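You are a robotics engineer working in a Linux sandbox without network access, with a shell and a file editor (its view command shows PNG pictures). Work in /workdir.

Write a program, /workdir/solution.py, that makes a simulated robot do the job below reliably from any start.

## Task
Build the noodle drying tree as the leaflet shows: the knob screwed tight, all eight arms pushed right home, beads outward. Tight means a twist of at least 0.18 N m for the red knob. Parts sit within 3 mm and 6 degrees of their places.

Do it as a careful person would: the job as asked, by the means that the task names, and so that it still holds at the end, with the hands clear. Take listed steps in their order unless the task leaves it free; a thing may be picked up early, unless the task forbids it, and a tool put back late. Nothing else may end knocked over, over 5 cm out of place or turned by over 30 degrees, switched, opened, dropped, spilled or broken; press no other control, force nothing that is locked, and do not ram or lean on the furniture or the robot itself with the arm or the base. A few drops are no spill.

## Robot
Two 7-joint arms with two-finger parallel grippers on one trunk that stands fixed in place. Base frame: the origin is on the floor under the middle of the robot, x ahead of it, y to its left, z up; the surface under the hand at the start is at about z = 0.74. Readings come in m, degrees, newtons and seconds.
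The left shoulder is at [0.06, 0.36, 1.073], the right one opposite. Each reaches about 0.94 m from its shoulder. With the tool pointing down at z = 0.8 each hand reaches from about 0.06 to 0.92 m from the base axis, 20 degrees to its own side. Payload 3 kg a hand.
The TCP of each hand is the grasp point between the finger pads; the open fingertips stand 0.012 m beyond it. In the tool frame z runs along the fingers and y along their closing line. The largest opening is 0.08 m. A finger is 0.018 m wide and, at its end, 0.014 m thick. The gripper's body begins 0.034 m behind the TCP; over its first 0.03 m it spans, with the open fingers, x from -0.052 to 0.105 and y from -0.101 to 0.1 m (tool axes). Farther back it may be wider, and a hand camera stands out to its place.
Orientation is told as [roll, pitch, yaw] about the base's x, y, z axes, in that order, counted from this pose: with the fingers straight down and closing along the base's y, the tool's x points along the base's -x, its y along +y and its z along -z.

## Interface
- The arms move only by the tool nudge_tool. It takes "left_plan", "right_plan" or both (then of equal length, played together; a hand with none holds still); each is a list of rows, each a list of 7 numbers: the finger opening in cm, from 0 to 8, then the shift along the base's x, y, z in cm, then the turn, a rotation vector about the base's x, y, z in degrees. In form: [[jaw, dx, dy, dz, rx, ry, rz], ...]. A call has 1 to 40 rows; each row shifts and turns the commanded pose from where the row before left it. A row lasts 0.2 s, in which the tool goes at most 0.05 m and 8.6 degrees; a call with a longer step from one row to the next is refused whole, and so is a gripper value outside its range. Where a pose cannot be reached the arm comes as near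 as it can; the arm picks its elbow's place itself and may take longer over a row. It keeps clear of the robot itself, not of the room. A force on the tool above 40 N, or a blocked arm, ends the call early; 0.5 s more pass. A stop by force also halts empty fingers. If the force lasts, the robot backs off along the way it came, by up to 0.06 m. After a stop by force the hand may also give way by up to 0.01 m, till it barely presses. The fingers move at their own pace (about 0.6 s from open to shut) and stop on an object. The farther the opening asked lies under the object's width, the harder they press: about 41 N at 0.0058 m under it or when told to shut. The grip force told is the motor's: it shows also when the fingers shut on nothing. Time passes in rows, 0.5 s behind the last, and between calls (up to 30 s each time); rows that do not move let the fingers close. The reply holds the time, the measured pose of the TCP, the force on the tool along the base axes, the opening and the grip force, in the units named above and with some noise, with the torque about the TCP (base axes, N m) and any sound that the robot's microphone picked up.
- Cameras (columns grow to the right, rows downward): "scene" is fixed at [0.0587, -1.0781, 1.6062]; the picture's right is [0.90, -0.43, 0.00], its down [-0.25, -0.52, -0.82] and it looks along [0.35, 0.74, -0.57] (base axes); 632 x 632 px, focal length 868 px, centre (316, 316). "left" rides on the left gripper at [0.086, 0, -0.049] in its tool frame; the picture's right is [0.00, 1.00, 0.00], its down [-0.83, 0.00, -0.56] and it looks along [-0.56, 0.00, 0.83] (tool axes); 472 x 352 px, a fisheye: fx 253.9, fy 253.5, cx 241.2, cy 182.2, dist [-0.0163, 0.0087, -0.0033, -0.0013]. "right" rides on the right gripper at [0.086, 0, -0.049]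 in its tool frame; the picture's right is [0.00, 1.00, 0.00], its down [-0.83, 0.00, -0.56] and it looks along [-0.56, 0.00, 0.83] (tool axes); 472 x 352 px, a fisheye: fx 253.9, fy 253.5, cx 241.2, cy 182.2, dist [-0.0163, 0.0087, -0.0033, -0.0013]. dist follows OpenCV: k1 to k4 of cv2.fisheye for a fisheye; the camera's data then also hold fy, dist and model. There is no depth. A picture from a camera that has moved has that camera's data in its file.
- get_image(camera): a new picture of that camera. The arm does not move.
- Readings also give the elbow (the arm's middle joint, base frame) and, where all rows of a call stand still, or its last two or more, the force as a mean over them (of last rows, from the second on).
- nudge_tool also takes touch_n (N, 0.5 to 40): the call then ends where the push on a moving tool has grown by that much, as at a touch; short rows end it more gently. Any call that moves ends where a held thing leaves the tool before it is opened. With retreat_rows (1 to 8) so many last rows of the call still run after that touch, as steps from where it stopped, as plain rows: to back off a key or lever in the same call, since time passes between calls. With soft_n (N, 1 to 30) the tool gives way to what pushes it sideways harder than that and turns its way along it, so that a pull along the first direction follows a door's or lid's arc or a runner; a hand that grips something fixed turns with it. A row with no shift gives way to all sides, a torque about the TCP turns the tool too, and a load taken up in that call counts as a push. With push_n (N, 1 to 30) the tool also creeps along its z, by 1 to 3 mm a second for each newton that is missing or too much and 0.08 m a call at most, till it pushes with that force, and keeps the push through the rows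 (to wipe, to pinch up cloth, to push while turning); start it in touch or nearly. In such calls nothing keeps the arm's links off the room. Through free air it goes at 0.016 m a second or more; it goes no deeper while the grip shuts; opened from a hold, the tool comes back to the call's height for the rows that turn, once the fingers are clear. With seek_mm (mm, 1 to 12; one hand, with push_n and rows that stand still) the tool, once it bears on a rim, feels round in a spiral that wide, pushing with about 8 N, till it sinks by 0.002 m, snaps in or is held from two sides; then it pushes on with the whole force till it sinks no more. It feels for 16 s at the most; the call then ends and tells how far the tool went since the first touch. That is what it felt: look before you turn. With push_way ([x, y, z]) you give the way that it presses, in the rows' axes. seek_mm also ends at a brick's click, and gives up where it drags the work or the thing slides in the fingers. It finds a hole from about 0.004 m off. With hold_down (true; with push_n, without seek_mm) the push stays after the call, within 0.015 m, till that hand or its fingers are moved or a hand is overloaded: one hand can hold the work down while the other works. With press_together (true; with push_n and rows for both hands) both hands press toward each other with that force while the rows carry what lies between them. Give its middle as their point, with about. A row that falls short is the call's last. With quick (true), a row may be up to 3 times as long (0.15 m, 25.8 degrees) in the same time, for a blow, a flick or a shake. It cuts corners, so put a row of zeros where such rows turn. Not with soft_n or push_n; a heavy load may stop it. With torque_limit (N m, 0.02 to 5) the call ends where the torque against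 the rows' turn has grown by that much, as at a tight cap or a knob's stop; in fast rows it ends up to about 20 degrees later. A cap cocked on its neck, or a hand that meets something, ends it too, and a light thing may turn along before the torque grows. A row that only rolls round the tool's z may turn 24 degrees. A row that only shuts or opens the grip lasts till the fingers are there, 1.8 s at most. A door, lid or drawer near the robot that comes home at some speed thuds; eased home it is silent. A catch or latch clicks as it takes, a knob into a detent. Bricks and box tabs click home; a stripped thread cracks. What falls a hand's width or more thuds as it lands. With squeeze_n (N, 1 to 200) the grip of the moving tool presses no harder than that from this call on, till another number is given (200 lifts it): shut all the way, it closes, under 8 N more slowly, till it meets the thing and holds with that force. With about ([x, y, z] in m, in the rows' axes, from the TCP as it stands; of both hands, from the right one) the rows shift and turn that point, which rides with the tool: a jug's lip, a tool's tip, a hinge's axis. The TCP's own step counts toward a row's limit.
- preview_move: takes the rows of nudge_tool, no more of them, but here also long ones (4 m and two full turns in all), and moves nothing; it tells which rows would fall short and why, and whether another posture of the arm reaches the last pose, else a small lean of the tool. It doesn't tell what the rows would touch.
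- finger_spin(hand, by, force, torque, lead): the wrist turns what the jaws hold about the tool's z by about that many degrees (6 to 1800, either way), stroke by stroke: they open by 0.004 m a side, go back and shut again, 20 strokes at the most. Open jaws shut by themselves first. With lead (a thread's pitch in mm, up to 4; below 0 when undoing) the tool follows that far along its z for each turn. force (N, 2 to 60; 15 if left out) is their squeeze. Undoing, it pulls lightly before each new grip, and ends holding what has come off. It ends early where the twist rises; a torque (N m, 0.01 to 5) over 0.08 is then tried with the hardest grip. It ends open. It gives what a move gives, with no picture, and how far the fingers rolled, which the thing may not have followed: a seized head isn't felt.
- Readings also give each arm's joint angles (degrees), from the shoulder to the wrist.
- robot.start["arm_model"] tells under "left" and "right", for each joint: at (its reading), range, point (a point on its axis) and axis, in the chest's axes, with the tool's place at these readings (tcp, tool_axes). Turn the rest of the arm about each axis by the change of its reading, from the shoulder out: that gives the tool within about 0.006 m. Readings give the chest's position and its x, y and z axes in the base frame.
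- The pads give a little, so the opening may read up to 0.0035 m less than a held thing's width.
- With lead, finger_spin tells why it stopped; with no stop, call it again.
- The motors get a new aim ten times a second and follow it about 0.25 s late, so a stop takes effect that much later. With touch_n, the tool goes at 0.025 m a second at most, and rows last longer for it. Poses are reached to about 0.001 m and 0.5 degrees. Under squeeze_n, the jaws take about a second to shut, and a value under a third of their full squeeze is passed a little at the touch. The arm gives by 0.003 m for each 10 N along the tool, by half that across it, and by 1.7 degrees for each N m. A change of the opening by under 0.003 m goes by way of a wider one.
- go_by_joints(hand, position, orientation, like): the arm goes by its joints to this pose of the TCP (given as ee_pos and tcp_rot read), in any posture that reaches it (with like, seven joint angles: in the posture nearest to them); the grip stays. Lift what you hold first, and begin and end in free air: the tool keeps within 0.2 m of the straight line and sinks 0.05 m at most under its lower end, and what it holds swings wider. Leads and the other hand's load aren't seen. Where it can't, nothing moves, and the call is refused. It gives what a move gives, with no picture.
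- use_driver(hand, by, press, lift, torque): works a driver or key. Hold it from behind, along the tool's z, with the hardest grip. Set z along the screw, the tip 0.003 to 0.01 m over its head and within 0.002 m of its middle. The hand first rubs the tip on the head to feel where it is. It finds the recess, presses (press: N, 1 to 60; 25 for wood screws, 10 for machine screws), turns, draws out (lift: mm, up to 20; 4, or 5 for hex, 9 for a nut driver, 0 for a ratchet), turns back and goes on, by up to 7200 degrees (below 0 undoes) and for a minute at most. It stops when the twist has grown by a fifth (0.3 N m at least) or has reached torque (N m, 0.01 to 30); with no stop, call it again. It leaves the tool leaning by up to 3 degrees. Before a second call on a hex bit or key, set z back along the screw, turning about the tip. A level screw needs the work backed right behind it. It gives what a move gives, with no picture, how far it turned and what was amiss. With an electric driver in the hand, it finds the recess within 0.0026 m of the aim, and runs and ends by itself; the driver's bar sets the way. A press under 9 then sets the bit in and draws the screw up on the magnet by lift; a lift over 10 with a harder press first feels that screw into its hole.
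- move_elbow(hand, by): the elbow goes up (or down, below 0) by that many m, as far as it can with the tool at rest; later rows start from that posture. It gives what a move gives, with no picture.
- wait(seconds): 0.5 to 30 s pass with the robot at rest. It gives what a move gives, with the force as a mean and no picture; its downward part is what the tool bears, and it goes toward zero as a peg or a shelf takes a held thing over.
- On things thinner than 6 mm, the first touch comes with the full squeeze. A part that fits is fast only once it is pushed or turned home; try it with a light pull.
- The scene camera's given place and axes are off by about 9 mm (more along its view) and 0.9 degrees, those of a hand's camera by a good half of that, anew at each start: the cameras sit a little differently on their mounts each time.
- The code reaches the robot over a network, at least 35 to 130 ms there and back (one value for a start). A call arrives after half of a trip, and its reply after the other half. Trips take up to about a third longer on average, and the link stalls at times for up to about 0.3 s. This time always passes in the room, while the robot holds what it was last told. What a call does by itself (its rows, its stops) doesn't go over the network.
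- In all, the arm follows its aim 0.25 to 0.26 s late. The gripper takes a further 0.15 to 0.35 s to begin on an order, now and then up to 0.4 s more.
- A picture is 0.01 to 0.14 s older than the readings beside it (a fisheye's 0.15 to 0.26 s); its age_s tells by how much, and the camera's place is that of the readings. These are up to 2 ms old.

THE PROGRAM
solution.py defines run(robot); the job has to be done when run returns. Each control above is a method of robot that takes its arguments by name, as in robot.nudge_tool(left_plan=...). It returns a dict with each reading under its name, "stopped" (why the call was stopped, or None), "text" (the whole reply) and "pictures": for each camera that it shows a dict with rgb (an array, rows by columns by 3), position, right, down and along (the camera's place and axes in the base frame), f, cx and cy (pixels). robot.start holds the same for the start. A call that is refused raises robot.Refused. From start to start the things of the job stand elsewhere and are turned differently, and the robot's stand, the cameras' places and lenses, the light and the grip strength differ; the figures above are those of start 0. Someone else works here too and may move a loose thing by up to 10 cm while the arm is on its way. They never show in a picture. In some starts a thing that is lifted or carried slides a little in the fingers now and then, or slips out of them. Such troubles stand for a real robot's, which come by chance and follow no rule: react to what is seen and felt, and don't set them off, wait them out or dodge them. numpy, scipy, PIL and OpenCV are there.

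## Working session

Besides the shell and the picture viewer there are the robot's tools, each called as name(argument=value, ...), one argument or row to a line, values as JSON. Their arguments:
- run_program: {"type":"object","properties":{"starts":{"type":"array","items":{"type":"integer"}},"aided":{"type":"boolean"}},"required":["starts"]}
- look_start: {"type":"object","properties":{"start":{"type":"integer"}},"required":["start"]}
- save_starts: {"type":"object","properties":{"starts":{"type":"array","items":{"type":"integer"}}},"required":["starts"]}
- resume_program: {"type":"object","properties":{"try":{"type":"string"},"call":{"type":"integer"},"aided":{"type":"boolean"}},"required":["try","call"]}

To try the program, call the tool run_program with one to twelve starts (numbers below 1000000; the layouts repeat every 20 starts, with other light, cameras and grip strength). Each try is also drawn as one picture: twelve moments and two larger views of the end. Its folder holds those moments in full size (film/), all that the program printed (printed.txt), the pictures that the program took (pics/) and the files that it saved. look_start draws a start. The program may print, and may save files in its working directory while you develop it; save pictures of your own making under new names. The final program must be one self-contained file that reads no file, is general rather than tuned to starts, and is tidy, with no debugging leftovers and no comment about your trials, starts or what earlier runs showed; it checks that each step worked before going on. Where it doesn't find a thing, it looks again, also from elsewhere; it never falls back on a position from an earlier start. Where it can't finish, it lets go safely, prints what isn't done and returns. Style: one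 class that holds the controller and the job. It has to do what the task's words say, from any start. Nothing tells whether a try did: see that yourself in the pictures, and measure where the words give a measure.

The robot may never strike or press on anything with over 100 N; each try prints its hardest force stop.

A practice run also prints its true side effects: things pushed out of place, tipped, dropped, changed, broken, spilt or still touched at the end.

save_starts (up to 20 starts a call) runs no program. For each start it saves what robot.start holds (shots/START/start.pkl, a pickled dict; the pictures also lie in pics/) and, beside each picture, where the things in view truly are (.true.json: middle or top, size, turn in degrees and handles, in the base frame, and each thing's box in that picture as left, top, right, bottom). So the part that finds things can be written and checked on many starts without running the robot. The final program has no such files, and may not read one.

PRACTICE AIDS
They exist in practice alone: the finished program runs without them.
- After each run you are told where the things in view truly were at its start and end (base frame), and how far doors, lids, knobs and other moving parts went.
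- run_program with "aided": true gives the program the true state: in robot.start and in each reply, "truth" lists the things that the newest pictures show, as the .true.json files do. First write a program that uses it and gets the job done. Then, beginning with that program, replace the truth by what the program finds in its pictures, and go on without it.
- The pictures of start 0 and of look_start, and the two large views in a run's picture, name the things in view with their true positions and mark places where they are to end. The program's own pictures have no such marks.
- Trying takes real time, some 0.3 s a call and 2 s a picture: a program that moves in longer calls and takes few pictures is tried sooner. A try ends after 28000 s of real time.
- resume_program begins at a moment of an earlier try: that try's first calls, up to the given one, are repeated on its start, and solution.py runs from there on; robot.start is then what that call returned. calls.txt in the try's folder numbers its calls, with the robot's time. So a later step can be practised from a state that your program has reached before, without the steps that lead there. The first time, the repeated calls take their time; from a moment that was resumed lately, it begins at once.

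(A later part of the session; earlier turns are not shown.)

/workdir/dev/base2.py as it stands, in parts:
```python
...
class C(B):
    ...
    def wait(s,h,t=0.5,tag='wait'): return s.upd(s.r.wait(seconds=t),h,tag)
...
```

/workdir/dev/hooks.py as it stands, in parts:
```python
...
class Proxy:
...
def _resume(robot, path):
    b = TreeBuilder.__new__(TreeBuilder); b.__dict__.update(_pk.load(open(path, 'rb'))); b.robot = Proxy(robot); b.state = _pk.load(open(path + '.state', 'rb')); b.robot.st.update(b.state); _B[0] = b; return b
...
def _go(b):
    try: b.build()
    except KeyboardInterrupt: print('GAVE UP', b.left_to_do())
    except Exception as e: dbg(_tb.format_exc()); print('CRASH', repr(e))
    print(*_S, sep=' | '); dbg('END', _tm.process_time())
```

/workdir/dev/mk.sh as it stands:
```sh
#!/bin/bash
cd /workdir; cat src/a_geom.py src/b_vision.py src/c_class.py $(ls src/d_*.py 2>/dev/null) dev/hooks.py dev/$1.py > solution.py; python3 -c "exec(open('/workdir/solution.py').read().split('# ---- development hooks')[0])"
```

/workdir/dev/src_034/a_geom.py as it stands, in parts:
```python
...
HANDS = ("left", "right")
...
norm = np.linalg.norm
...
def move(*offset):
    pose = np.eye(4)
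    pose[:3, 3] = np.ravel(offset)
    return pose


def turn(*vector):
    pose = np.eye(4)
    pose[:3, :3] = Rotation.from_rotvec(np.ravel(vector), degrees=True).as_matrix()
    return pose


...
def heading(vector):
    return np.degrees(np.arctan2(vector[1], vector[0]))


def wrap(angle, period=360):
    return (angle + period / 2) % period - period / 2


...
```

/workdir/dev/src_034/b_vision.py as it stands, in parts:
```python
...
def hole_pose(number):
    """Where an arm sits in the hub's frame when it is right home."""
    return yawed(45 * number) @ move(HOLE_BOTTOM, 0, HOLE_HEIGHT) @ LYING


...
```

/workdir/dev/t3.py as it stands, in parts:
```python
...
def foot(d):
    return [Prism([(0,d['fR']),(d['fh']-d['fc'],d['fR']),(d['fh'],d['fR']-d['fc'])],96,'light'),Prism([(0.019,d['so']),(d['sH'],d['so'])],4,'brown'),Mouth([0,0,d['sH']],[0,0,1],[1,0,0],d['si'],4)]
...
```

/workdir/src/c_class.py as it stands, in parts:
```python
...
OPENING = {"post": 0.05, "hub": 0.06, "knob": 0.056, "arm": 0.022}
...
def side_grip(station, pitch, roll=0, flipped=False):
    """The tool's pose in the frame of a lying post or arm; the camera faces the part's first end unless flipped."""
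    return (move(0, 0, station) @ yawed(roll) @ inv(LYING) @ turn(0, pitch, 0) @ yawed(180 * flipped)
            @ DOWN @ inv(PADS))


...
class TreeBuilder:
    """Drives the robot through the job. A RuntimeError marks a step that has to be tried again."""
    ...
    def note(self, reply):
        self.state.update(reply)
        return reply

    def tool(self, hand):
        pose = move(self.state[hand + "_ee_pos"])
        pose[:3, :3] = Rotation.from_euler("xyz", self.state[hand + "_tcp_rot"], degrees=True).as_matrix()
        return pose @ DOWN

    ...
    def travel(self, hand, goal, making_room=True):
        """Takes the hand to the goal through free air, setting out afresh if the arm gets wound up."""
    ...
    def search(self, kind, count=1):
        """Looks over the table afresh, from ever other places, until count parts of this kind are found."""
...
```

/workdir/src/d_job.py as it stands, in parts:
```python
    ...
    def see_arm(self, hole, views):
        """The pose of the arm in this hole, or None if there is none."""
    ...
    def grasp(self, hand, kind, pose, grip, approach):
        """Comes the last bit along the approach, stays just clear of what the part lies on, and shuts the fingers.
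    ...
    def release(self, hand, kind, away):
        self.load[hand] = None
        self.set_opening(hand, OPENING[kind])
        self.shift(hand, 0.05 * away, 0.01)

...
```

```bash
cd /workdir; ls; ls runs | tr '\n' ' '; ls dev | tr '\n' ' '; grep -ho "push_n[^,]*" runs/*/calls.txt | sort | uniq -c; head -c 600 runs/037_start43/calls.txt; grep -il "click\|snap" runs/*/{trace,printed,calls}.txt | head
```

```text
dev
pics
runs
shots
solution.py
src
start0
002_start0 003_start0 004_start0 005_start0 006_start0 007_start0 008_start0 009_start0 010_start0 011_start0 012_start0 013_start0 014_start0 014_start1 014_start10 014_start11 014_start2 014_start3 014_start4 014_start5 014_start6 014_start7 014_start8 014_start9 015_start0 016_start0 017_start0 018_start0 019_start0 020_start0 021_start0 022_start1 022_start2 022_start3 022_start4 022_start5 022_start6 023_start1 024_start5 025_start5 026_start10 026_start3 026_start4 026_start6 026_start7 026_start8 027_start10 027_start11 027_start12 027_start4 027_start6 027_start9 028_start4 029_start13 029_start14 029_start4 030_start15 030_start16 030_start17 030_start18 030_start19 030_start4 031_start20 031_start21 031_start22 031_start25 032_start15 032_start16 032_start17 032_start18 032_start19 032_start4 033_start24 033_start26 033_start28 033_start30 033_start33 033_start45 034_start23 034_start27 034_start29 034_start30 034_start31 034_start32 035_start30 036_start23 036_start29 036_start30 036_start31 037_start40 037_start41 037_start42 037_start43 037_start44 037_start46 037_start47 037_start48 037_start49 037_start50 D.pkl Dl.pkl a.png b.png base.py base2.py bd.py c1.py cam.py cl.py ctx.sh e1.py e10.py e11.py e12.py e2.py e3.py e4.py e5.py e6.py e7.py e8.py e9.py ed.py eng.py final.sh final_031.py h1.py h2.py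 hooks.py ih.py k1.py k2.py kn.py lay.pkl lay.py lv.py lv0.py m0.png m12.png m18.png m6.png mk.sh mont.py mv.py off.py off0r.npy pl.py q.py r1.py r2.py r3.py r4.py r5.py r6.py r7.py r8.py r9.py res.sh rv.py sc.py show.py src_026 src_031 src_034 t1.py t2.py t3.py t4.py t5.py t6.py t7.py tr.sh unused.py v1.py v2.py vv.py 1 0.1 s preview_move
2 3.7 s nudge_tool
3 3.8 s preview_move
4 5.3 s nudge_tool
5 6.4 s wait
6 6.4 s get_image
7 6.6 s preview_move
8 9.0 s nudge_tool
9 10.0 s wait
10 10.1 s get_image
11 10.2 s preview_move
12 13.2 s nudge_tool
13 13.2 s preview_move
14 15.2 s nudge_tool
15 16.2 s wait
16 16.3 s get_image
17 16.4 s preview_move
18 18.8 s nudge_tool
19 19.8 s wait
20 19.9 s get_image
21 21.5 s preview_move
22 23.4 s nudge_tool
23 24.5 s wait
24 24.6 s get_image
25 24.9 s preview_move
26 29.2 s nudge_tool
27 30.2 s wait
28 30.3 s get_image
29 30.5 s preview_move
30 32.9 s nudge_tool
31 34.0 s w
```

```bash
cd /workdir; for r in runs/00[2-9]* runs/01[0-35-9]* runs/02[01]* runs/02[345]*; do echo "== $r: $(grep -ho "'push_n': [0-9.]*\|push_n=[0-9.]*\|'touch_n': [0-9.]*\|touch_n=[0-9.]*" $r/*.txt $r/solution.py 2>/dev/null | sed "s/'//g; s/: /=/" | sort | uniq -c | tr -s ' \n' ' ')"; done; ls runs/020_start0 runs/019_start0 | head -30; for r in 018 019 020 021; do echo == $r; head -c 1500 runs/${r}_start0/printed.txt; done
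```

```text
== runs/002_start0: 
== runs/003_start0: 
== runs/004_start0:  1 touch_n=5 
== runs/005_start0:  2 touch_n=10 1 touch_n=6 
== runs/006_start0:  2 touch_n=10 1 touch_n=5 1 touch_n=6 
== runs/007_start0:  1 touch_n=4 2 touch_n=5 1 touch_n=6 1 touch_n=8 
== runs/008_start0: 
== runs/009_start0: 
== runs/010_start0:  1 touch_n=5 1 touch_n=7 
== runs/011_start0: 
== runs/012_start0:  1 touch_n=3 
== runs/013_start0:  1 touch_n=3 
== runs/015_start0: 
== runs/016_start0:  1 touch_n= 1 touch_n=3 3 touch_n=5 
== runs/017_start0:  1 touch_n= 2 touch_n=2 2 touch_n=3 9 touch_n=5 12 touch_n=6 2 touch_n=7 
== runs/018_start0:  1 touch_n= 1 touch_n=2 7 touch_n=3 5 touch_n=5 3 touch_n=6 
== runs/019_start0:  1 touch_n= 1 touch_n=2 2 touch_n=3 2 touch_n=4 5 touch_n=5 8 touch_n=6 
== runs/020_start0:  1 touch_n= 1 touch_n=2 1 touch_n=3 9 touch_n=3.5 1 touch_n=4 13 touch_n=5 15 touch_n=6 
== runs/021_start0:  2 touch_n= 1 touch_n=2 1 touch_n=3 10 touch_n=3.5 1 touch_n=4 1 touch_n=4.5 19 touch_n=5 19 touch_n=6 
== runs/023_start1:  3 push_n=4 2 touch_n= 1 touch_n=2 1 touch_n=3 3 touch_n=4 3 touch_n=5 1 touch_n=6 
== runs/024_start5:  12 push_n=4 2 touch_n= 1 touch_n=2 1 touch_n=3 9 touch_n=4 5 touch_n=5 17 touch_n=6 
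== runs/025_start5:  26 push_n=4 2 touch_n= 1 touch_n=2 12 touch_n=3 1 touch_n=4 5 touch_n=5 12 touch_n=6 
runs/019_start0:
calls.txt
film.png
l002.pkl
l003.pkl
printed.txt
solution.py
stock.pkl
stock.pkl.state
trace.txt
v001.pkl
v002.pkl
v003.pkl
v004.pkl
v005.pkl

runs/020_start0:
arm1.pkl
arm1.pkl.state
arm2.pkl
arm2.pkl.state
arm3.pkl
arm3.pkl.state
arm4.pkl
arm4.pkl.state
calls.txt
film.png
l002.pkl
l003.pkl
l006.pkl
== 018
placed [-0.08, 0.21, 0.17] [ 532.   -43.9 1016.1] [('square post', [0.531, -0.044, 0.881], -96.0, 0), ('red knob', [0.531, -0.044, 1.011], -52.0, 0)]
0 down [-0.21, -0.01, -0.14] [ 532.   -43.9 1016.1] [-0.01, 0.03, 0.0] 23.9
  up [-0.02, 0.09, -1.72] [ 531.6  -43.3 1019.7] [('square post', [0.531, -0.043, 0.885], -96.0, 0), ('red knob', [0.531, -0.044, 1.015], -52.0, 0)]
   stopped in row 9 (right hand): the force on the tool changed by as much as was asked; the commanded pose now lies on the row's line, as far along as the tool got
30 down [-0.03, 0.07, -0.04] [ 531.7  -43.3 1015.9] [0.04, -0.01, 0.01] 53.8
  up [0.15, -0.04, -1.79] [ 531.6  -43.5 1020.2] [('square post', [0.531, -0.043, 0.885], -97.0, 0), ('red knob', [0.531, -0.043, 1.015], -81.0, 0)]
   stopped in row 9 (right hand): the force on the tool changed by as much as was asked; the commanded pose now lies on the row's line, as far along as the tool got
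30 down [-0.26, -0.12, 0.19] [ 532.1  -43.5 1015.7] [-0.01, 0.07, 0.04] 83.2
  up [-0.38, -0.43, -2.29] [ 531.1  -43.5 1020.4] [('square post', [0.531, -0.043, 0.885], -97.0, 0), ('red knob', [0.53, -0.043, 1.015], -111.0, 0)]
   stopped in row 10 (right hand): the force on the tool changed by as much as was asked; the commanded pose now lies on the row's line, as far along as the tool got
60 down [0.26, 0.15, 0.2] [ 531.7  -43.3 1015.7] [-0.01, -0.03, 0.01] 118.5
  up [-0.19, 0.0, -1.71] [ 531.9  -44.1 1020.3] [('square post', [0.531, -0.043, 0.885], -97.0, 0), == 019
FAILED the knob is not tight on its seat
== 020
FAILED the arm does not go onto its seat
== 021
```

```bash
cd /workdir; grep -n "^STEP" runs/037_start47/trace.txt | tail -5; tail -5 runs/037_start47/calls.txt; cat > dev/r10.py <<'EOF'
def run(robot):
    b = _resume(robot, '/workdir/runs/037_start47/step0547.pkl'); b.state.update(robot.start)
    for h in HANDS: b.aim[h] = b.tool(h)
    def tr(h='right'):
        T = b.robot.get_image(camera=h)['truth']
        hub = [t for t in T if t['name'] == 'green hub'][0]
        return f"hub {np.array(hub['centre'])*1000} {hub['yaw']} " + ' '.join(f"{heading(np.subtract(t['centre'],hub['centre'])):.0f}:{norm(np.subtract(t['centre'], hub['centre'])[:2])*1000:.1f}/{t['centre'][2]*1000:.0f}/{t['tilt']}" for t in T if t['name'] == 'drying arm' and abs(wrap(heading(np.subtract(t['centre'],hub['centre']))-67,180))<10)
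    holes = {h: min(range(8), key=lambda k: abs(wrap(heading((b.hub() @ hole_pose(k))[:3, 2]) - a))) for h, a in (('left', 67), ('right', -113))}
    grip = side_grip(0.095, 20)
    for h in HANDS:
        pose = b.hub() @ hole_pose(holes[h]) @ turn(0, 1.8, 0); back = -(pose @ grip)[:3, 2]
        b.opening[h] = OPENING['arm']
        b.travel(h, move(0.05 * back) @ pose @ grip, making_room=False)
        b.grasp(h, 'arm', pose, grip, back)
    axis = (b.hub() @ hole_pose(holes['right']))[:3, 2]
    p0 = {h: b.tool(h)[:3, 3] for h in HANDS}
    def show(tag, o):
        w = b.note(b.robot.wait(seconds=1.0))
        print(tag, ' '.join(f"{h[0]} d{(b.tool(h)[:3,3]-p0[h])@axis*1000:.1f} F{np.array(w[h+'_mean force'])@axis:.1f}" for h in HANDS), tr(), (o['stopped'] or '')[:30], [l for l in o['text'].splitlines() if 'sound' in l.lower() or 'hear' in l.lower()])
    def both(mm, n):
        v = axis * mm / 10 / n
        return b.note(b.robot.nudge_tool(left_plan=[[0, *v, 0, 0, 0]] * n + [[0] * 7], right_plan=[[0, *-v, 0, 0, 0]] * n + [[0] * 7]))
    for k in range(7): show(f'in {k+1}', both(1.0, 3))
    show('back', both(-7, 8))
    for k in range(5): show(f'out {k+1}', both(-1.0, 3))
    show('in', both(5, 8))
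    for h in HANDS: b.aim[h] = b.tool(h); b.release(h, 'arm', -b.aim[h][:3, 2])
    print(tr())
EOF
dev/mk.sh r10
```

```text
580:STEP call 496 t969
604:STEP call 514 t1000
629:STEP call 528 t1036
659:STEP call 547 t1064
660:STEP call 547 t1064
546 1063.9 s wait
547 1063.9 s get_image
548 1066.0 s preview_move
549 1069.1 s nudge_tool
550 1070.5 s move_elbow
```

resume_program(
  try="037_start47",
  call=547,
  aided=true,
)

```text
start 47: the program crashed; ended at 1079 s after 7 calls; force stops 0; side effects: none; picture: runs/038_start47/film.png
truly, at the start (base frame, m): marble foot middle [0.497, -0.107, 0.767], turned 158.0 degrees; square post middle [0.703, 0.23, 0.752], turned 113.0 degrees; green hub middle [0.683, -0.116, 0.759], turned 47.0 degrees; drying arm middle [0.477, 0.165, 0.763], turned -57.0 degrees; drying arm middle [0.498, 0.132, 0.763], turned -57.0 degrees; drying arm middle [0.519, 0.1, 0.763], turned -57.0 degrees; drying arm middle [0.539, 0.068, 0.763], turned -57.0 degrees; drying arm middle [0.628, -0.302, 0.763], turned -102.0 degrees; drying arm middle [0.619, -0.341, 0.763], turned -102.0 degrees; drying arm middle [0.611, -0.378, 0.763], turned -102.0 degrees; drying arm middle [0.603, -0.413, 0.763], turned -102.0 degrees; red knob middle [0.554, -0.486, 0.757], turned -57.0 degrees; notched rest middle [0.621, -0.36, 0.751], turned -102.0 degrees; notched rest middle [0.513, 0.12, 0.751], turned -57.0 degrees; leaflet middle [0.938, -0.042, 0.873], turned -76.0 degrees
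truly, at the end (base frame, m): marble foot middle [0.497, -0.107, 0.767], turned 158.0 degrees; square post middle [0.495, -0.107, 0.881], turned -112.0 degrees; green hub middle [0.494, -0.106, 0.969], turned 68.0 degrees; drying arm middle [0.463, -0.029, 0.96], turned 23.0 degrees; drying arm middle [0.414, -0.071, 0.958], turned 65.0 degrees; drying arm middle [0.417, -0.137, 0.96], turned 111.0 degrees; drying arm middle [0.461, -0.182, 0.961], turned 155.0 degrees; drying arm middle [0.628, -0.302, 0.763], turned -102.0 degrees; drying arm middle [0.62, -0.34, 0.763], turned -102.0 degrees; drying arm middle [0.612, -0.011, 0.747], turned -39.0 degrees; drying arm middle [0.603, -0.413, 0.763], turned -102.0 degrees; red knob middle [0.493, -0.106, 1.005], turned -99.0 degrees; notched rest middle [0.514, 0.117, 0.751], turned -57.0 degrees; leaflet middle [0.938, -0.042, 0.873], turned -76.0 degrees
Traceback (most recent call last):
  File "solution.py", line 1787, in run
    b.grasp(h, 'arm', pose, grip, back)
    ~~~~~~~^^^^^^^^^^^^^^^^^^^^^^^^^^^^
  File "solution.py", line 1278, in grasp
    raise RuntimeError(f"the fingers did not close on the {kind}")
RuntimeError: the fingers did not close on the arm
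```

```bash
cd /workdir; python3 - <<'EOF'
s=open('dev/r10.py').read()
s=s.replace("""    b = _resume(robot, '/workdir/runs/037_start47/step0547.pkl'); b.state.update(robot.start)
    for h in HANDS: b.aim[h] = b.tool(h)
""","""    b = TreeBuilder(Proxy(robot)); _go(b)
""")
s=s.replace("""    for h in HANDS: b.aim[h] = b.tool(h); b.release(h, 'arm', -b.aim[h][:3, 2])
    print(tr())
""","""    for h in HANDS: b.aim[h] = b.tool(h)
    b.release('right', 'arm', -b.aim['right'][:3, 2]); print(tr())
    b.release('left', 'arm', -b.aim['left'][:3, 2]); print(tr())
""")
open('dev/r10.py','w').write(s)
EOF
dev/mk.sh r10
```

```text
(no output)
```

run_program(
  starts=[47],
  aided=true,
)

```text
start 47: the program ran to its end; ended at 1109 s after 616 calls; force stops 0; side effects: none; picture: runs/039_start47/film.png
truly, at the start (base frame, m): marble foot middle [0.497, -0.107, 0.767], turned 158.0 degrees; square post middle [0.703, 0.23, 0.752], turned 113.0 degrees; green hub middle [0.683, -0.116, 0.759], turned 47.0 degrees; drying arm middle [0.477, 0.165, 0.763], turned -57.0 degrees; drying arm middle [0.498, 0.132, 0.763], turned -57.0 degrees; drying arm middle [0.519, 0.1, 0.763], turned -57.0 degrees; drying arm middle [0.539, 0.068, 0.763], turned -57.0 degrees; drying arm middle [0.628, -0.302, 0.763], turned -102.0 degrees; drying arm middle [0.619, -0.341, 0.763], turned -102.0 degrees; drying arm middle [0.611, -0.378, 0.763], turned -102.0 degrees; drying arm middle [0.603, -0.413, 0.763], turned -102.0 degrees; red knob middle [0.554, -0.486, 0.757], turned -57.0 degrees; notched rest middle [0.621, -0.36, 0.751], turned -102.0 degrees; notched rest middle [0.513, 0.12, 0.751], turned -57.0 degrees; leaflet middle [0.938, -0.042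, 0.873], turned -76.0 degrees
truly, at the end (base frame, m): marble foot middle [0.497, -0.107, 0.767], turned 158.0 degrees; square post middle [0.497, -0.107, 0.88], turned -113.0 degrees; green hub middle [0.497, -0.107, 0.969], turned 67.0 degrees; drying arm middle [0.421, -0.073, 0.961], turned 66.0 degrees; drying arm middle [0.419, -0.136, 0.961], turned 109.0 degrees; drying arm middle [0.53, -0.031, 0.961], turned -24.0 degrees; drying arm middle [0.463, -0.184, 0.961], turned 156.0 degrees; drying arm middle [0.526, -0.185, 0.961], turned -159.0 degrees; drying arm middle [0.467, -0.03, 0.961], turned 21.0 degrees; drying arm middle [0.574, -0.077, 0.961], turned -69.0 degrees; drying arm middle [0.573, -0.14, 0.961], turned -113.0 degrees; red knob middle [0.497, -0.107, 1.005], turned -100.0 degrees; notched rest middle [0.514, 0.118, 0.751], turned -57.0 degrees; notched rest middle [0.621, -0.361, 0.751], turned -102.0 degrees; leaflet middle [0.938, -0.042, 0.873], turned -76.0 degrees
The drying tree is built.
#133 the post no longer lies where it was
in 1 l d0.1 F-2.7 r d-0.2 F2.6 hub [ 497. -107.  969.] 67.0 67:83.4/961/92 -113:82.9/961/92  []
in 2 l d-0.5 F-5.4 r d-1.0 F6.1 hub [ 498. -107.  969.] 67.0 67:83.4/961/92 -113:82.9/961/92  []
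in 3 l d-0.9 F-7.8 r d-1.3 F8.8 hub [ 498. -107.  969.] 67.0 67:83.4/961/92 -113:82.5/961/92  []
in 4 l d-0.9 F-11.0 r d-1.4 F12.6 hub [ 498. -106.  969.] 67.0 67:82.5/961/92 -113:82.9/961/92  []
in 5 l d-0.7 F-12.1 r d-1.2 F13.0 hub [ 498. -107.  969.] 67.0 67:82.9/961/92 -113:82.9/961/92  []
in 6 l d-1.0 F-15.1 r d-1.8 F16.4 hub [ 499. -106.  969.] 67.0 67:82.5/961/92 -113:82.9/961/92  []
in 7 l d-1.5 F-16.2 r d-2.3 F18.3 hub [ 499. -106.  969.] 67.0 67:82.5/961/92 -114:83.3/961/92  []
back l d-0.1 F-2.5 r d-0.3 F3.7 hub [ 497. -107.  969.] 67.0 67:82.9/961/92 -113:82.9/961/92  []
out 1 l d-0.9 F0.1 r d-0.3 F0.4 hub [ 497. -107.  969.] 67.0 67:83.8/961/92 -113:82.9/961/92  []
out 2 l d-2.2 F-0.1 r d0.8 F0.3 hub [ 496. -108.  969.] 67.0 67:86.9/961/92 -113:82.9/960/92  []
out 3 l d-2.2 F-0.1 r d2.9 F0.0 hub [ 496. -108.  969.] 67.0 67:86.9/961/92 -113:84.7/960/92  []
out 4 l d-3.5 F0.0 r d2.9 F0.1 hub [ 496. -107.  969.] 67.0 67:86.9/961/92 -113:85.6/960/92  []
out 5 l d-4.2 F0.0 r d4.0 F0.2 hub [ 496. -107.  969.] 67.0 67:87.8/961/92 -112:86.5/960/93  []
in l d-0.7 F-3.0 r d-0.3 F3.7 hub [ 498. -106.  969.] 67.0 67:82.5/961/92 -114:84.2/961/92  []
hub [ 497. -108.  969.] 67.0 67:83.8/961/92 -114:83.3/960/93
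hub [ 497. -107.  969.] 67.0 67:82.9/961/92 -114:84.2/961/92
```

```bash
cd /workdir; cat > dev/lat.py <<'EOF'
import sys,glob,pickle,re,numpy as np
np.set_printoptions(linewidth=200,suppress=True,precision=1)
def wrap(a,p=360): return (a+p/2)%p-p/2
allv=[]
for run in sorted(sum((glob.glob('/workdir/runs/'+p+'*') for p in sys.argv[1:]),[])):
    vs=sorted(glob.glob(run+'/v*.pkl'))
    if not vs: continue
    T={}
    tr=open(run+'/trace.txt').read()
    T=pickle.load(open(vs[-1],'rb')).get('truth') or []
    hub=[t for t in T if t['name']=='green hub']; foot=[t for t in T if t['name']=='marble foot']
    arms=[t for t in T if t['name']=='drying arm' and t['centre'][2]>.95]
    if not hub or len(arms)<8: continue
    hub=hub[0]; d=np.array([t['centre'] for t in arms])-hub['centre']
    lat=wrap(np.degrees(np.arctan2(d[:,1],d[:,0]))-hub['yaw'],45)
    own=np.array([[float(x) for x in re.findall(r'-?\d+\.?\d*',l.split('rel')[1].split('(')[0])] for l in re.findall(r'^see_arm.*rel.*$',tr,re.M)[-8:]])
    side=-own[:,1]+np.radians(own[:,3])*69   # mm at the centre
    side=side-side.mean(); 
    a=np.radians(lat.mean())*83
    s=np.sort(np.radians(lat)*83)
    print(run.split('/')[-1].ljust(12),f"hub-foot {wrap(hub['yaw']-foot[0]['yaw'],90) if foot else 0:4.0f} mean {a:4.1f} true",s,'own',np.sort(side+a),np.sort(-side+a)[[0,-1]], 'z',set(np.round(d[:,2]*1000+6).astype(int).tolist()))
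    allv+=list(s)
allv=np.abs(allv); print(len(allv),[(k,round(float((allv>k).mean()),3)) for k in (1,1.5,2,2.5,3)])
EOF
python3 dev/lat.py 026 027 029 030 033 036 037 039
```

```text
026_start3   hub-foot    0 mean -1.7 true [-3.3 -1.9 -1.5 -1.4 -1.4 -1.4 -1.4 -1. ] own [-2.3 -1.9 -1.9 -1.8 -1.8 -1.8 -0.9 -0.9] [-2.5 -1. ] z {-2}
026_start7   hub-foot   -1 mean  0.2 true [-1.6 -1.   0.2  0.6  0.6  0.8  0.8  1.2] own [-0.9 -0.6 -0.6  0.1  0.2  0.6  1.4  1.6] [-1.2  1.3] z {-2}
026_start8   hub-foot    0 mean -1.0 true [-2.7 -1.7 -1.2 -0.8 -0.7 -0.5 -0.5  0.3] own [-2.  -1.9 -1.6 -0.9 -0.8 -0.8 -0.3  0.3] [-2.3  0.1] z {-2}
027_start10  hub-foot    0 mean  0.4 true [-1.7 -0.7 -0.3 -0.1  0.5  1.3  1.9  2.4] own [-1.5 -0.7 -0.5  0.3  0.4  0.6  2.2  2.4] [-1.6  2.3] z {-2}
027_start11  hub-foot    0 mean  0.3 true [-0.9 -0.9 -0.3  0.3  0.4  0.4  1.3  2.2] own [-1.8 -0.4 -0.1  0.4  0.4  0.7  1.6  1.7] [-1.   2.5] z {-2}
027_start12  hub-foot    0 mean  0.7 true [-0.9 -0.2  0.5  0.7  0.7  1.2  1.7  1.7] own [-0.5 -0.2 -0.2  0.3  1.   1.   1.8  2.4] [-1.   1.9] z {-2}
027_start4   hub-foot    0 mean  0.2 true [-1.7 -1.7 -1.6  0.5  1.   1.5  1.5  1.9] own [-1.6 -1.4 -1.1 -0.8  0.2  1.8  2.   2.1] [-1.7  1.9] z {0, -2}
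027_start6   hub-foot   -1 mean  0.1 true [-0.9 -0.7 -0.7 -0.3  0.3  0.4  0.4  2.1] own [-2.3 -0.7 -0.2  0.   0.2  0.8  1.1  1.7] [-1.6  2.5] z {-2}
027_start9   hub-foot   -1 mean  0.1 true [-2.3 -2.2 -0.3  0.2  0.5  0.9  1.   2.7] own [-2.3 -1.3  0.   0.1  0.2  0.9  1.4  1.4] [-1.3  2.4] z {-2}
029_start14  hub-foot    1 mean -0.6 true [-2.6 -1.9 -1.8 -1.7 -0.7  0.9  1.3  1.5] own [-2.8 -2.7 -1.3 -0.4 -0.1  0.1  0.6  1.4] [-2.7  1.5] z {-2}
030_start15  hub-foot    0 mean -1.4 true [-2.  -2.  -1.6 -1.3 -1.3 -1.3 -1.1 -0.6] own [-1.8 -1.7 -1.5 -1.5 -1.4 -1.3 -1.1 -0.7] [-2. -1.] z {-2}
030_start16  hub-foot    0 mean -1.2 true [-2.4 -2.  -1.8 -1.2 -1.1 -0.9 -0.6  0.1] own [-3.  -1.8 -1.2 -1.2 -1.  -0.8 -0.5 -0.4] [-2.1  0.5] z {-2}
030_start17  hub-foot    1 mean -1.6 true [-3.2 -3.1 -2.9 -2.3 -1.8 -1.   0.1  1. ] own [-3.9 -3.5 -1.8 -1.1 -0.9 -0.8 -0.8 -0.4] [-2.9  0.6] z {-2}
030_start18  hub-foot    0 mean -0.9 true [-2.7 -1.3 -1.3 -1.1 -0.6 -0.1 -0.1 -0.1] own [-2.3 -1.8 -1.5 -1.1 -1.  -0.7  0.2  0.8] [-2.6  0.4] z {-2}
030_start19  hub-foot    0 mean -1.2 true [-1.7 -1.2 -1.2 -1.2 -1.2 -1.1 -1.1 -1.1] own [-1.4 -1.3 -1.3 -1.2 -1.2 -1.1 -1.1 -1.1] [-1.3 -1. ] z {-2}
030_start4   hub-foot    0 mean -0.1 true [-1.6 -1.4 -0.9 -0.4 -0.4  0.5  1.8  1.9] own [-2.5 -1.1 -1.  -0.3  0.4  1.1  1.4  1.7] [-1.8  2.4] z {-2}
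033_start24  hub-foot    0 mean  0.4 true [-1.6 -0.9 -0.7 -0.4  0.5  1.5  2.3  2.5] own [-1.9 -1.7 -0.7  0.6  1.2  1.4  1.7  2.6] [-1.8  2.7] z {-2}
033_start26  hub-foot    1 mean -1.5 true [-2.4 -2.4 -2.2 -1.7 -1.2 -1.2 -1.  -0.2] own [-2.5 -2.4 -2.4 -2.  -1.4 -0.9 -0.4 -0.1] [-2.9 -0.5] z {-2}
033_start28  hub-foot    0 mean -1.3 true [-2.6 -1.9 -1.8 -1.7 -1.7 -0.5 -0.5  0.3] own [-2.1 -1.7 -1.5 -1.4 -1.3 -1.2 -1.2 -0.3] [-2.4 -0.6] z {-2}
033_start33  hub-foot    0 mean -0.3 true [-1.4 -0.7 -0.   0.   0.   0.   0.   0. ] own [-1.  -0.8 -0.6 -0.5 -0.5  0.1  0.4  0.7] [-1.2  0.4] z {-2}
033_start45  hub-foot    0 mean -0.9 true [-1.8 -1.4 -1.4 -1.  -1.  -0.2 -0.2 -0.2] own [-1.5 -1.4 -1.2 -1.  -0.7 -0.7 -0.4 -0.3] [-1.5 -0.3] z {-2}
036_start29  hub-foot   -1 mean  0.5 true [-1.  -0.1  0.2  0.5  0.5  0.9  1.   1.8] own [-0.6 -0.4 -0.   0.   0.2  1.   1.2  2.3] [-1.3  1.5] z {-2}
036_start30  hub-foot    0 mean  0.1 true [-1.7 -1.7 -0.9  0.4  0.5  1.3  1.3  1.9] own [-2.1 -1.1 -0.7 -0.4 -0.2  1.7  1.8  2. ] [-1.7  2.4] z {-2}
036_start31  hub-foot    0 mean -0.7 true [-2.3 -0.9 -0.7 -0.7 -0.6 -0.3 -0.3  0.3] own [-1.8 -1.  -1.  -0.8 -0.7 -0.6 -0.1  0.3] [-1.7  0.4] z {-2}
037_start40  hub-foot    0 mean -1.1 true [-1.9 -1.4 -1.4 -1.3 -1.3 -1.3 -1.1  0.7] own [-2.7 -2.  -1.5 -0.7 -0.7 -0.7 -0.3 -0.3] [-1.9  0.4] z {-2}
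037_start41  hub-foot    0 mean -0.7 true [-3.  -2.8 -1.7 -1.2  0.3  0.7  1.   1.6] own [-2.4 -2.2 -2.  -1.7 -0.6  0.6  1.5  1.5] [-2.8  1.1] z {-2}
037_start42  hub-foot    0 mean -0.9 true [-2.6 -2.6 -2.  -0.6 -0.6  0.1  0.1  1.4] own [-3.2 -1.7 -1.5 -1.1 -1.  -0.1  0.7  0.9] [-2.6  1.4] z {-2}
037_start43  hub-foot   -1 mean  0.7 true [-1.9 -1.8  0.1  0.4  1.   1.8  2.6  3.2] own [-1.5 -1.4 -0.5  0.6  0.8  1.5  2.7  3.1] [-1.7  2.8] z {-2}
037_start46  hub-foot    0 mean -0.6 true [-1.7 -1.7 -0.9 -0.7 -0.6 -0.1  0.3  0.5] own [-1.6 -1.2 -1.  -0.8 -0.6 -0.5 -0.1  0.8] [-2.1  0.4] z {-2}
037_start47  hub-foot   -1 mean -0.2 true [-0.7 -0.5 -0.3 -0.3 -0.1 -0.1 -0.1  0.2] own [-1.3 -0.8 -0.8 -0.2 -0.   0.4  0.5  0.5] [-0.9  0.9] z {-2}
037_start48  hub-foot    0 mean -1.3 true [-1.9 -1.9 -1.8 -1.7 -1.2 -0.7 -0.7 -0.5] own [-2.2 -1.7 -1.6 -1.6 -1.1 -1.  -0.8 -0.6] [-2.  -0.5] z {-2}
037_start49  hub-foot   -1 mean  0.4 true [-0.4 -0.4 -0.1 -0.1 -0.1  0.9  1.8  1.8] own [-1.8 -0.7 -0.1  0.6  0.8  1.3  1.6  1.7] [-0.8  2.6] z {-2}
037_start50  hub-foot    0 mean -0.2 true [-1.7 -0.9 -0.7 -0.7 -0.1  0.4  0.5  1.9] own [-2.  -1.2 -0.6  0.1  0.1  0.4  0.5  1.2] [-1.6  1.6] z {-2}
039_start47  hub-foot   -1 mean -1.4 true [-2.3 -2.3 -1.6 -1.2 -1.  -1.  -0.7 -0.7] own [-2.5 -1.9 -1.7 -1.7 -1.2 -0.9 -0.9 -0.1] [-2.6 -0.2] z {-2}
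272 [(1, 0.515), (1.5, 0.324), (2, 0.114), (2.5, 0.055), (3, 0.018)]
```

```bash
cd /workdir; cat > dev/lat2.py <<'EOF'
import sys,glob,pickle,re,numpy as np
def wrap(a,p=360): return (a+p/2)%p-p/2
run='/workdir/runs/'+sys.argv[1]
lines=open(run+'/trace.txt').read().splitlines()
ref=None; est=None; n=None; out=[]
for i,l in enumerate(lines):
    if l.startswith('plan_arm'): print(l[:75])
    m=re.search(r'picture (\d+) (\w)',l)
    if m and 'TRUE hub' in l:
        n=int(m[1]); v=pickle.load(open(f'{run}/v{n:03d}.pkl','rb')); T=v['truth']
        hub=[t for t in T if t['name']=='green hub'][0]; post=[t for t in T if t['name']=='square post']
        e=[re.search(r'x(-?[\d.]+) ',x)[1] for x in lines[i+1:i+4] if x.startswith('see_fitted hub')]
        if not e: continue
        arms=[t for t in T if t['name']=='drying arm' and .95<t['centre'][2]<.975]
        e=float(e[0]); y=e-wrap(e-hub['yaw'],90); ref=y if ref is None else ref
        s=''
        for t in sorted(arms,key=lambda t:(np.degrees(np.arctan2(*np.subtract(t['centre'],hub['centre'])[1::-1]))-ref+20)%360):
            d=np.subtract(t['centre'],hub['centre']); h=np.degrees(np.arctan2(d[1],d[0]))
            s+=f" {round((h-ref)/45)%8}:{np.radians(wrap(h-y,45))*83:+.1f}"
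        print(f"  v{n}{m[2]} w{v['read'][v['cam']+'_grip_width']*1000:.0f} true {y:.0f} est {e-y:+.1f} |",s)
EOF
python3 dev/lat2.py 037_start41; python3 dev/lat2.py 037_start43
```

```text
  v38r w80 true 21 est +0.8 | 
  v40r w31 true 21 est +0.8 | 
  v41r w31 true 21 est +1.0 | 
  v43l w80 true 21 est -0.8 | 
plan_arm right hole 0 rod 0 grip [-3.8  0.  81.4]z[ 0.94  0.   -0.34]x180.0
  v45r w9 true 21 est -0.8 | 
  v46r w9 true 21 est -0.8 | 
  v47r w9 true 23 est -2.8 |  0:-2.8
  v48r w22 true 23 est -2.8 |  0:-2.5
plan_arm right hole 7 rod 0 grip [-3.8  0.  81.4]z[ 0.94  0.   -0.34]x180.0
  v50r w9 true 23 est -2.8 |  0:-2.5
  v51r w9 true 23 est -2.8 |  0:-2.5
  v52r w9 true 23 est -2.8 |  0:-2.8 7:-3.0
  v53r w22 true 23 est -2.8 |  0:-2.8 7:-1.7
plan_arm left hole 5 rod 2 grip [-3.8  0.  81.4]z[ 0.94  0.   -0.34]x180.0 
  v55l w9 true 23 est -2.8 |  0:-2.8 7:-1.7
  v56l w9 true 23 est -2.8 |  0:-2.8 7:-1.7
  v57l w9 true 23 est -2.8 |  0:-2.5 5:-3.0 7:-3.0
  v58l w22 true 23 est -2.8 |  0:-1.6 5:-3.0 7:-2.1
plan_arm right hole 6 rod 0 grip [-3.8  0.  81.4]z[ 0.94  0.   -0.34]x180.0
  v60r w9 true 23 est -2.8 |  0:-1.6 5:-3.0 7:-2.1
  v61r w9 true 23 est -2.8 |  0:-1.6 5:-3.0 7:-2.1
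  v65r w80 true 23 est +0.1 |  0:-1.6 5:-3.0 7:-2.1
plan_arm right hole 6 rod 3 grip [-3.5  0.  82. ]z[ 0.87  0.   -0.5 ]x180.0
  v75r w10 true 23 est +0.1 |  0:-1.6 5:-3.0 7:-2.1
  v76r w10 true 23 est +0.1 |  0:-1.6 5:-3.0 7:-2.1
  v77r w10 true 23 est +0.1 |  0:-2.5 5:-2.6 6:+0.7 7:-3.0
  v78r w22 true 23 est +0.1 |  0:-1.6 5:-3.0 6:+0.7 7:-2.1
plan_arm right hole 3 rod 0 grip [-3.8  0.  81.4]z[ 0.94  0.   -0.34]x180.0
  v80r w9 true 23 est +0.1 |  0:-1.6 5:-3.0 6:+0.7 7:-2.1
  v81r w9 true 23 est +0.1 |  0:-1.6 5:-3.0 6:+0.7 7:-2.1
  v82r w9 true 23 est +0.2 |  0:-2.5 3:+0.5 5:-3.0 6:+0.7 7:-3.0
  v83r w22 true 23 est +0.1 |  0:-2.8 3:+0.1 5:-2.1 6:+1.6 7:-2.1
plan_arm left hole 1 rod 0 grip [-3.8  0.  81.4]z[ 0.94  0.   -0.34]x180.0 
  v85l w9 true 23 est +0.1 |  0:-2.8 3:+0.1 5:-2.1 6:+1.6 7:-2.1
  v86l w9 true 23 est +0.1 |  0:-2.8 3:+0.1 5:-2.1 6:+1.6 7:-2.1
  v87l w9 true 23 est +0.1 |  0:-2.8 1:-0.8 3:+0.1 5:-2.1 6:+1.6 7:-1.7
  v88l w22 true 23 est +0.1 |  0:-2.8 1:-0.8 3:+0.1 5:-2.1 6:+0.7 7:-2.1
plan_arm left hole 4 rod 0 grip [-3.8  0.  81.4]z[ 0.94  0.   -0.34]x180.0 
  v90l w9 true 23 est +0.1 |  0:-2.8 1:-0.8 3:+0.1 5:-2.1 6:+0.7 7:-2.1
  v91l w9 true 23 est +0.1 |  0:-2.8 1:-0.8 3:+0.1 5:-2.1 6:+0.7 7:-2.1
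  v92l w9 true 23 est +0.1 |  0:-2.5 1:+0.1 3:+0.5 4:-0.6 5:-3.0 6:+0.7 7:-2.1
  v93l w22 true 23 est +0.1 |  0:-2.8 1:-0.8 3:+0.1 4:-0.2 5:-2.1 6:+0.7 7:-2.1
plan_arm right hole 2 rod 0 grip [-3.8  0.  81.4]z[ 0.94  0.   -0.34]x180.0
  v95r w9 true 23 est +0.1 |  0:-2.8 1:-0.8 3:+0.1 4:-0.2 5:-2.1 6:+0.7 7:-2.1
  v96r w9 true 23 est +0.1 |  0:-2.8 1:-0.8 3:+0.1 4:-0.2 5:-2.1 6:+0.7 7:-2.1
  v97r w9 true 23 est +0.1 |  0:-2.5 1:+0.1 2:+0.7 3:+0.5 4:+0.3 5:-3.0 6:+0.7 7:-2.1
  v101r w80 true 23 est +0.1 |  0:-2.8 1:-1.2 2:+0.7 3:+1.0 4:+1.6 5:-1.7 6:+0.3 7:-3.0
  v38r w80 true 63 est +0.8 | 
  v40l w31 true 63 est -0.6 | 
  v41l w31 true 63 est -1.3 | 
  v43l w80 true 60 est +0.5 | 
plan_arm left hole 0 rod 0 grip [-3.8  0.  81.4]z[ 0.94  0.   -0.34]x180.0 
  v45l w9 true 60 est +0.5 | 
  v46l w9 true 60 est -0.3 | 
  v47l w9 true 61 est -1.3 |  0:-0.5
  v48l w22 true 61 est -1.3 |  0:-1.8
plan_arm left hole 1 rod 6 grip [-3.5  0.  82. ]z[ 0.87  0.   -0.5 ]x180.0 
  v50l w9 true 61 est -1.3 |  0:-1.8
  v51l w9 true 61 est -1.3 |  0:-1.8
  v52l w9 true 61 est -1.3 |  0:-0.5 1:-1.2
  v53l w22 true 61 est -1.3 |  0:-1.8 1:-1.9
plan_arm right hole 6 rod 3 grip [-3.7 -0.8 81.4]z[ 0.92  0.2  -0.34]x-168.
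  v55r w9 true 61 est -1.3 |  0:-1.8 1:-1.9
  v56r w9 true 61 est -1.3 |  0:-1.8 1:-1.9
  v57r w9 true 61 est -1.3 |  0:-1.0 1:-0.9 6:-1.8
  v58r w22 true 61 est -1.3 |  0:-1.0 1:-0.9 6:-1.0
plan_arm left hole 7 rod 0 grip [-3.8  0.  81.4]z[ 0.94  0.   -0.34]x180.0 
  v60l w9 true 61 est -1.3 |  0:-1.0 1:-0.9 6:-1.0
  v61l w9 true 61 est +0.2 |  0:-1.0 1:-0.9 6:-1.0
  v62l w9 true 61 est +0.3 |  0:-1.0 1:-0.9 6:-1.0 7:+0.1
  v63l w22 true 61 est +0.2 |  0:-1.0 1:-0.9 6:-1.8 7:-0.6
plan_arm left hole 4 rod 0 grip [-3.8  0.  81.4]z[ 0.94  0.   -0.34]x180.0 
  v65l w9 true 61 est +0.2 |  0:-1.0 1:-0.9 6:-1.8 7:-0.6
  v66l w9 true 61 est +0.7 |  0:-1.0 1:-0.9 6:-1.8 7:-0.6
  v67l w9 true 61 est +0.7 |  0:-1.0 1:-0.9 4:+1.3 6:-1.0 7:-0.9
  v68l w22 true 61 est +0.7 |  0:-1.8 1:-1.9 4:+2.2 6:+0.4 7:+0.1
plan_arm right hole 5 rod 1 grip [-3.8  0.  81.4]z[ 0.94  0.   -0.34]x180.0
  v70r w9 true 61 est +0.7 |  0:-1.8 1:-1.9 4:+2.2 6:+0.4 7:+0.1
  v71r w9 true 61 est +0.7 |  0:-1.8 1:-1.9 4:+2.2 6:+0.4 7:+0.1
  v72r w9 true 61 est +0.7 |  0:-1.0 1:-0.9 4:+1.8 5:+0.1 6:+0.4 7:+0.1
  v73r w22 true 61 est +0.7 |  0:-1.0 1:-1.9 4:+1.8 5:+1.0 6:+2.6 7:+0.1
plan_arm right hole 2 rod 1 grip [-3.8  0.  81.4]z[ 0.94  0.   -0.34]x180.0
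  v75r w9 true 61 est +0.7 |  0:-1.0 1:-1.9 4:+1.8 5:+1.0 6:+2.6 7:+0.1
  v76r w9 true 61 est +0.7 |  0:-1.0 1:-1.9 4:+1.8 5:+1.0 6:+2.6 7:+0.1
  v77r w9 true 61 est +0.7 |  0:-1.0 1:-0.9 2:+1.8 4:+1.8 5:+0.1 6:+2.6 7:+0.3
  v78r w22 true 61 est +0.7 |  0:-1.8 1:-1.9 2:+0.4 4:+1.8 5:+1.0 6:+2.6 7:+0.1
plan_arm left hole 3 rod 0 grip [-3.8  0.  81.4]z[ 0.94  0.   -0.34]x180.0 
  v80l w9 true 61 est +0.7 |  0:-1.8 1:-1.9 2:+0.4 4:+1.8 5:+1.0 6:+2.6 7:+0.1
  v81l w9 true 61 est +2.5 |  0:-1.8 1:-1.9 2:+0.4 4:+1.8 5:+1.0 6:+2.6 7:+0.1
  v82l w9 true 62 est +1.5 |  0:-2.4 1:-2.6 2:-1.0 3:+0.8 4:-0.2 5:-1.4 6:+1.2 7:-1.4
  v86l w80 true 61 est +2.5 |  0:-1.8 1:-1.9 2:+0.4 3:+3.2 4:+1.8 5:+1.0 6:+2.6 7:+0.1
```

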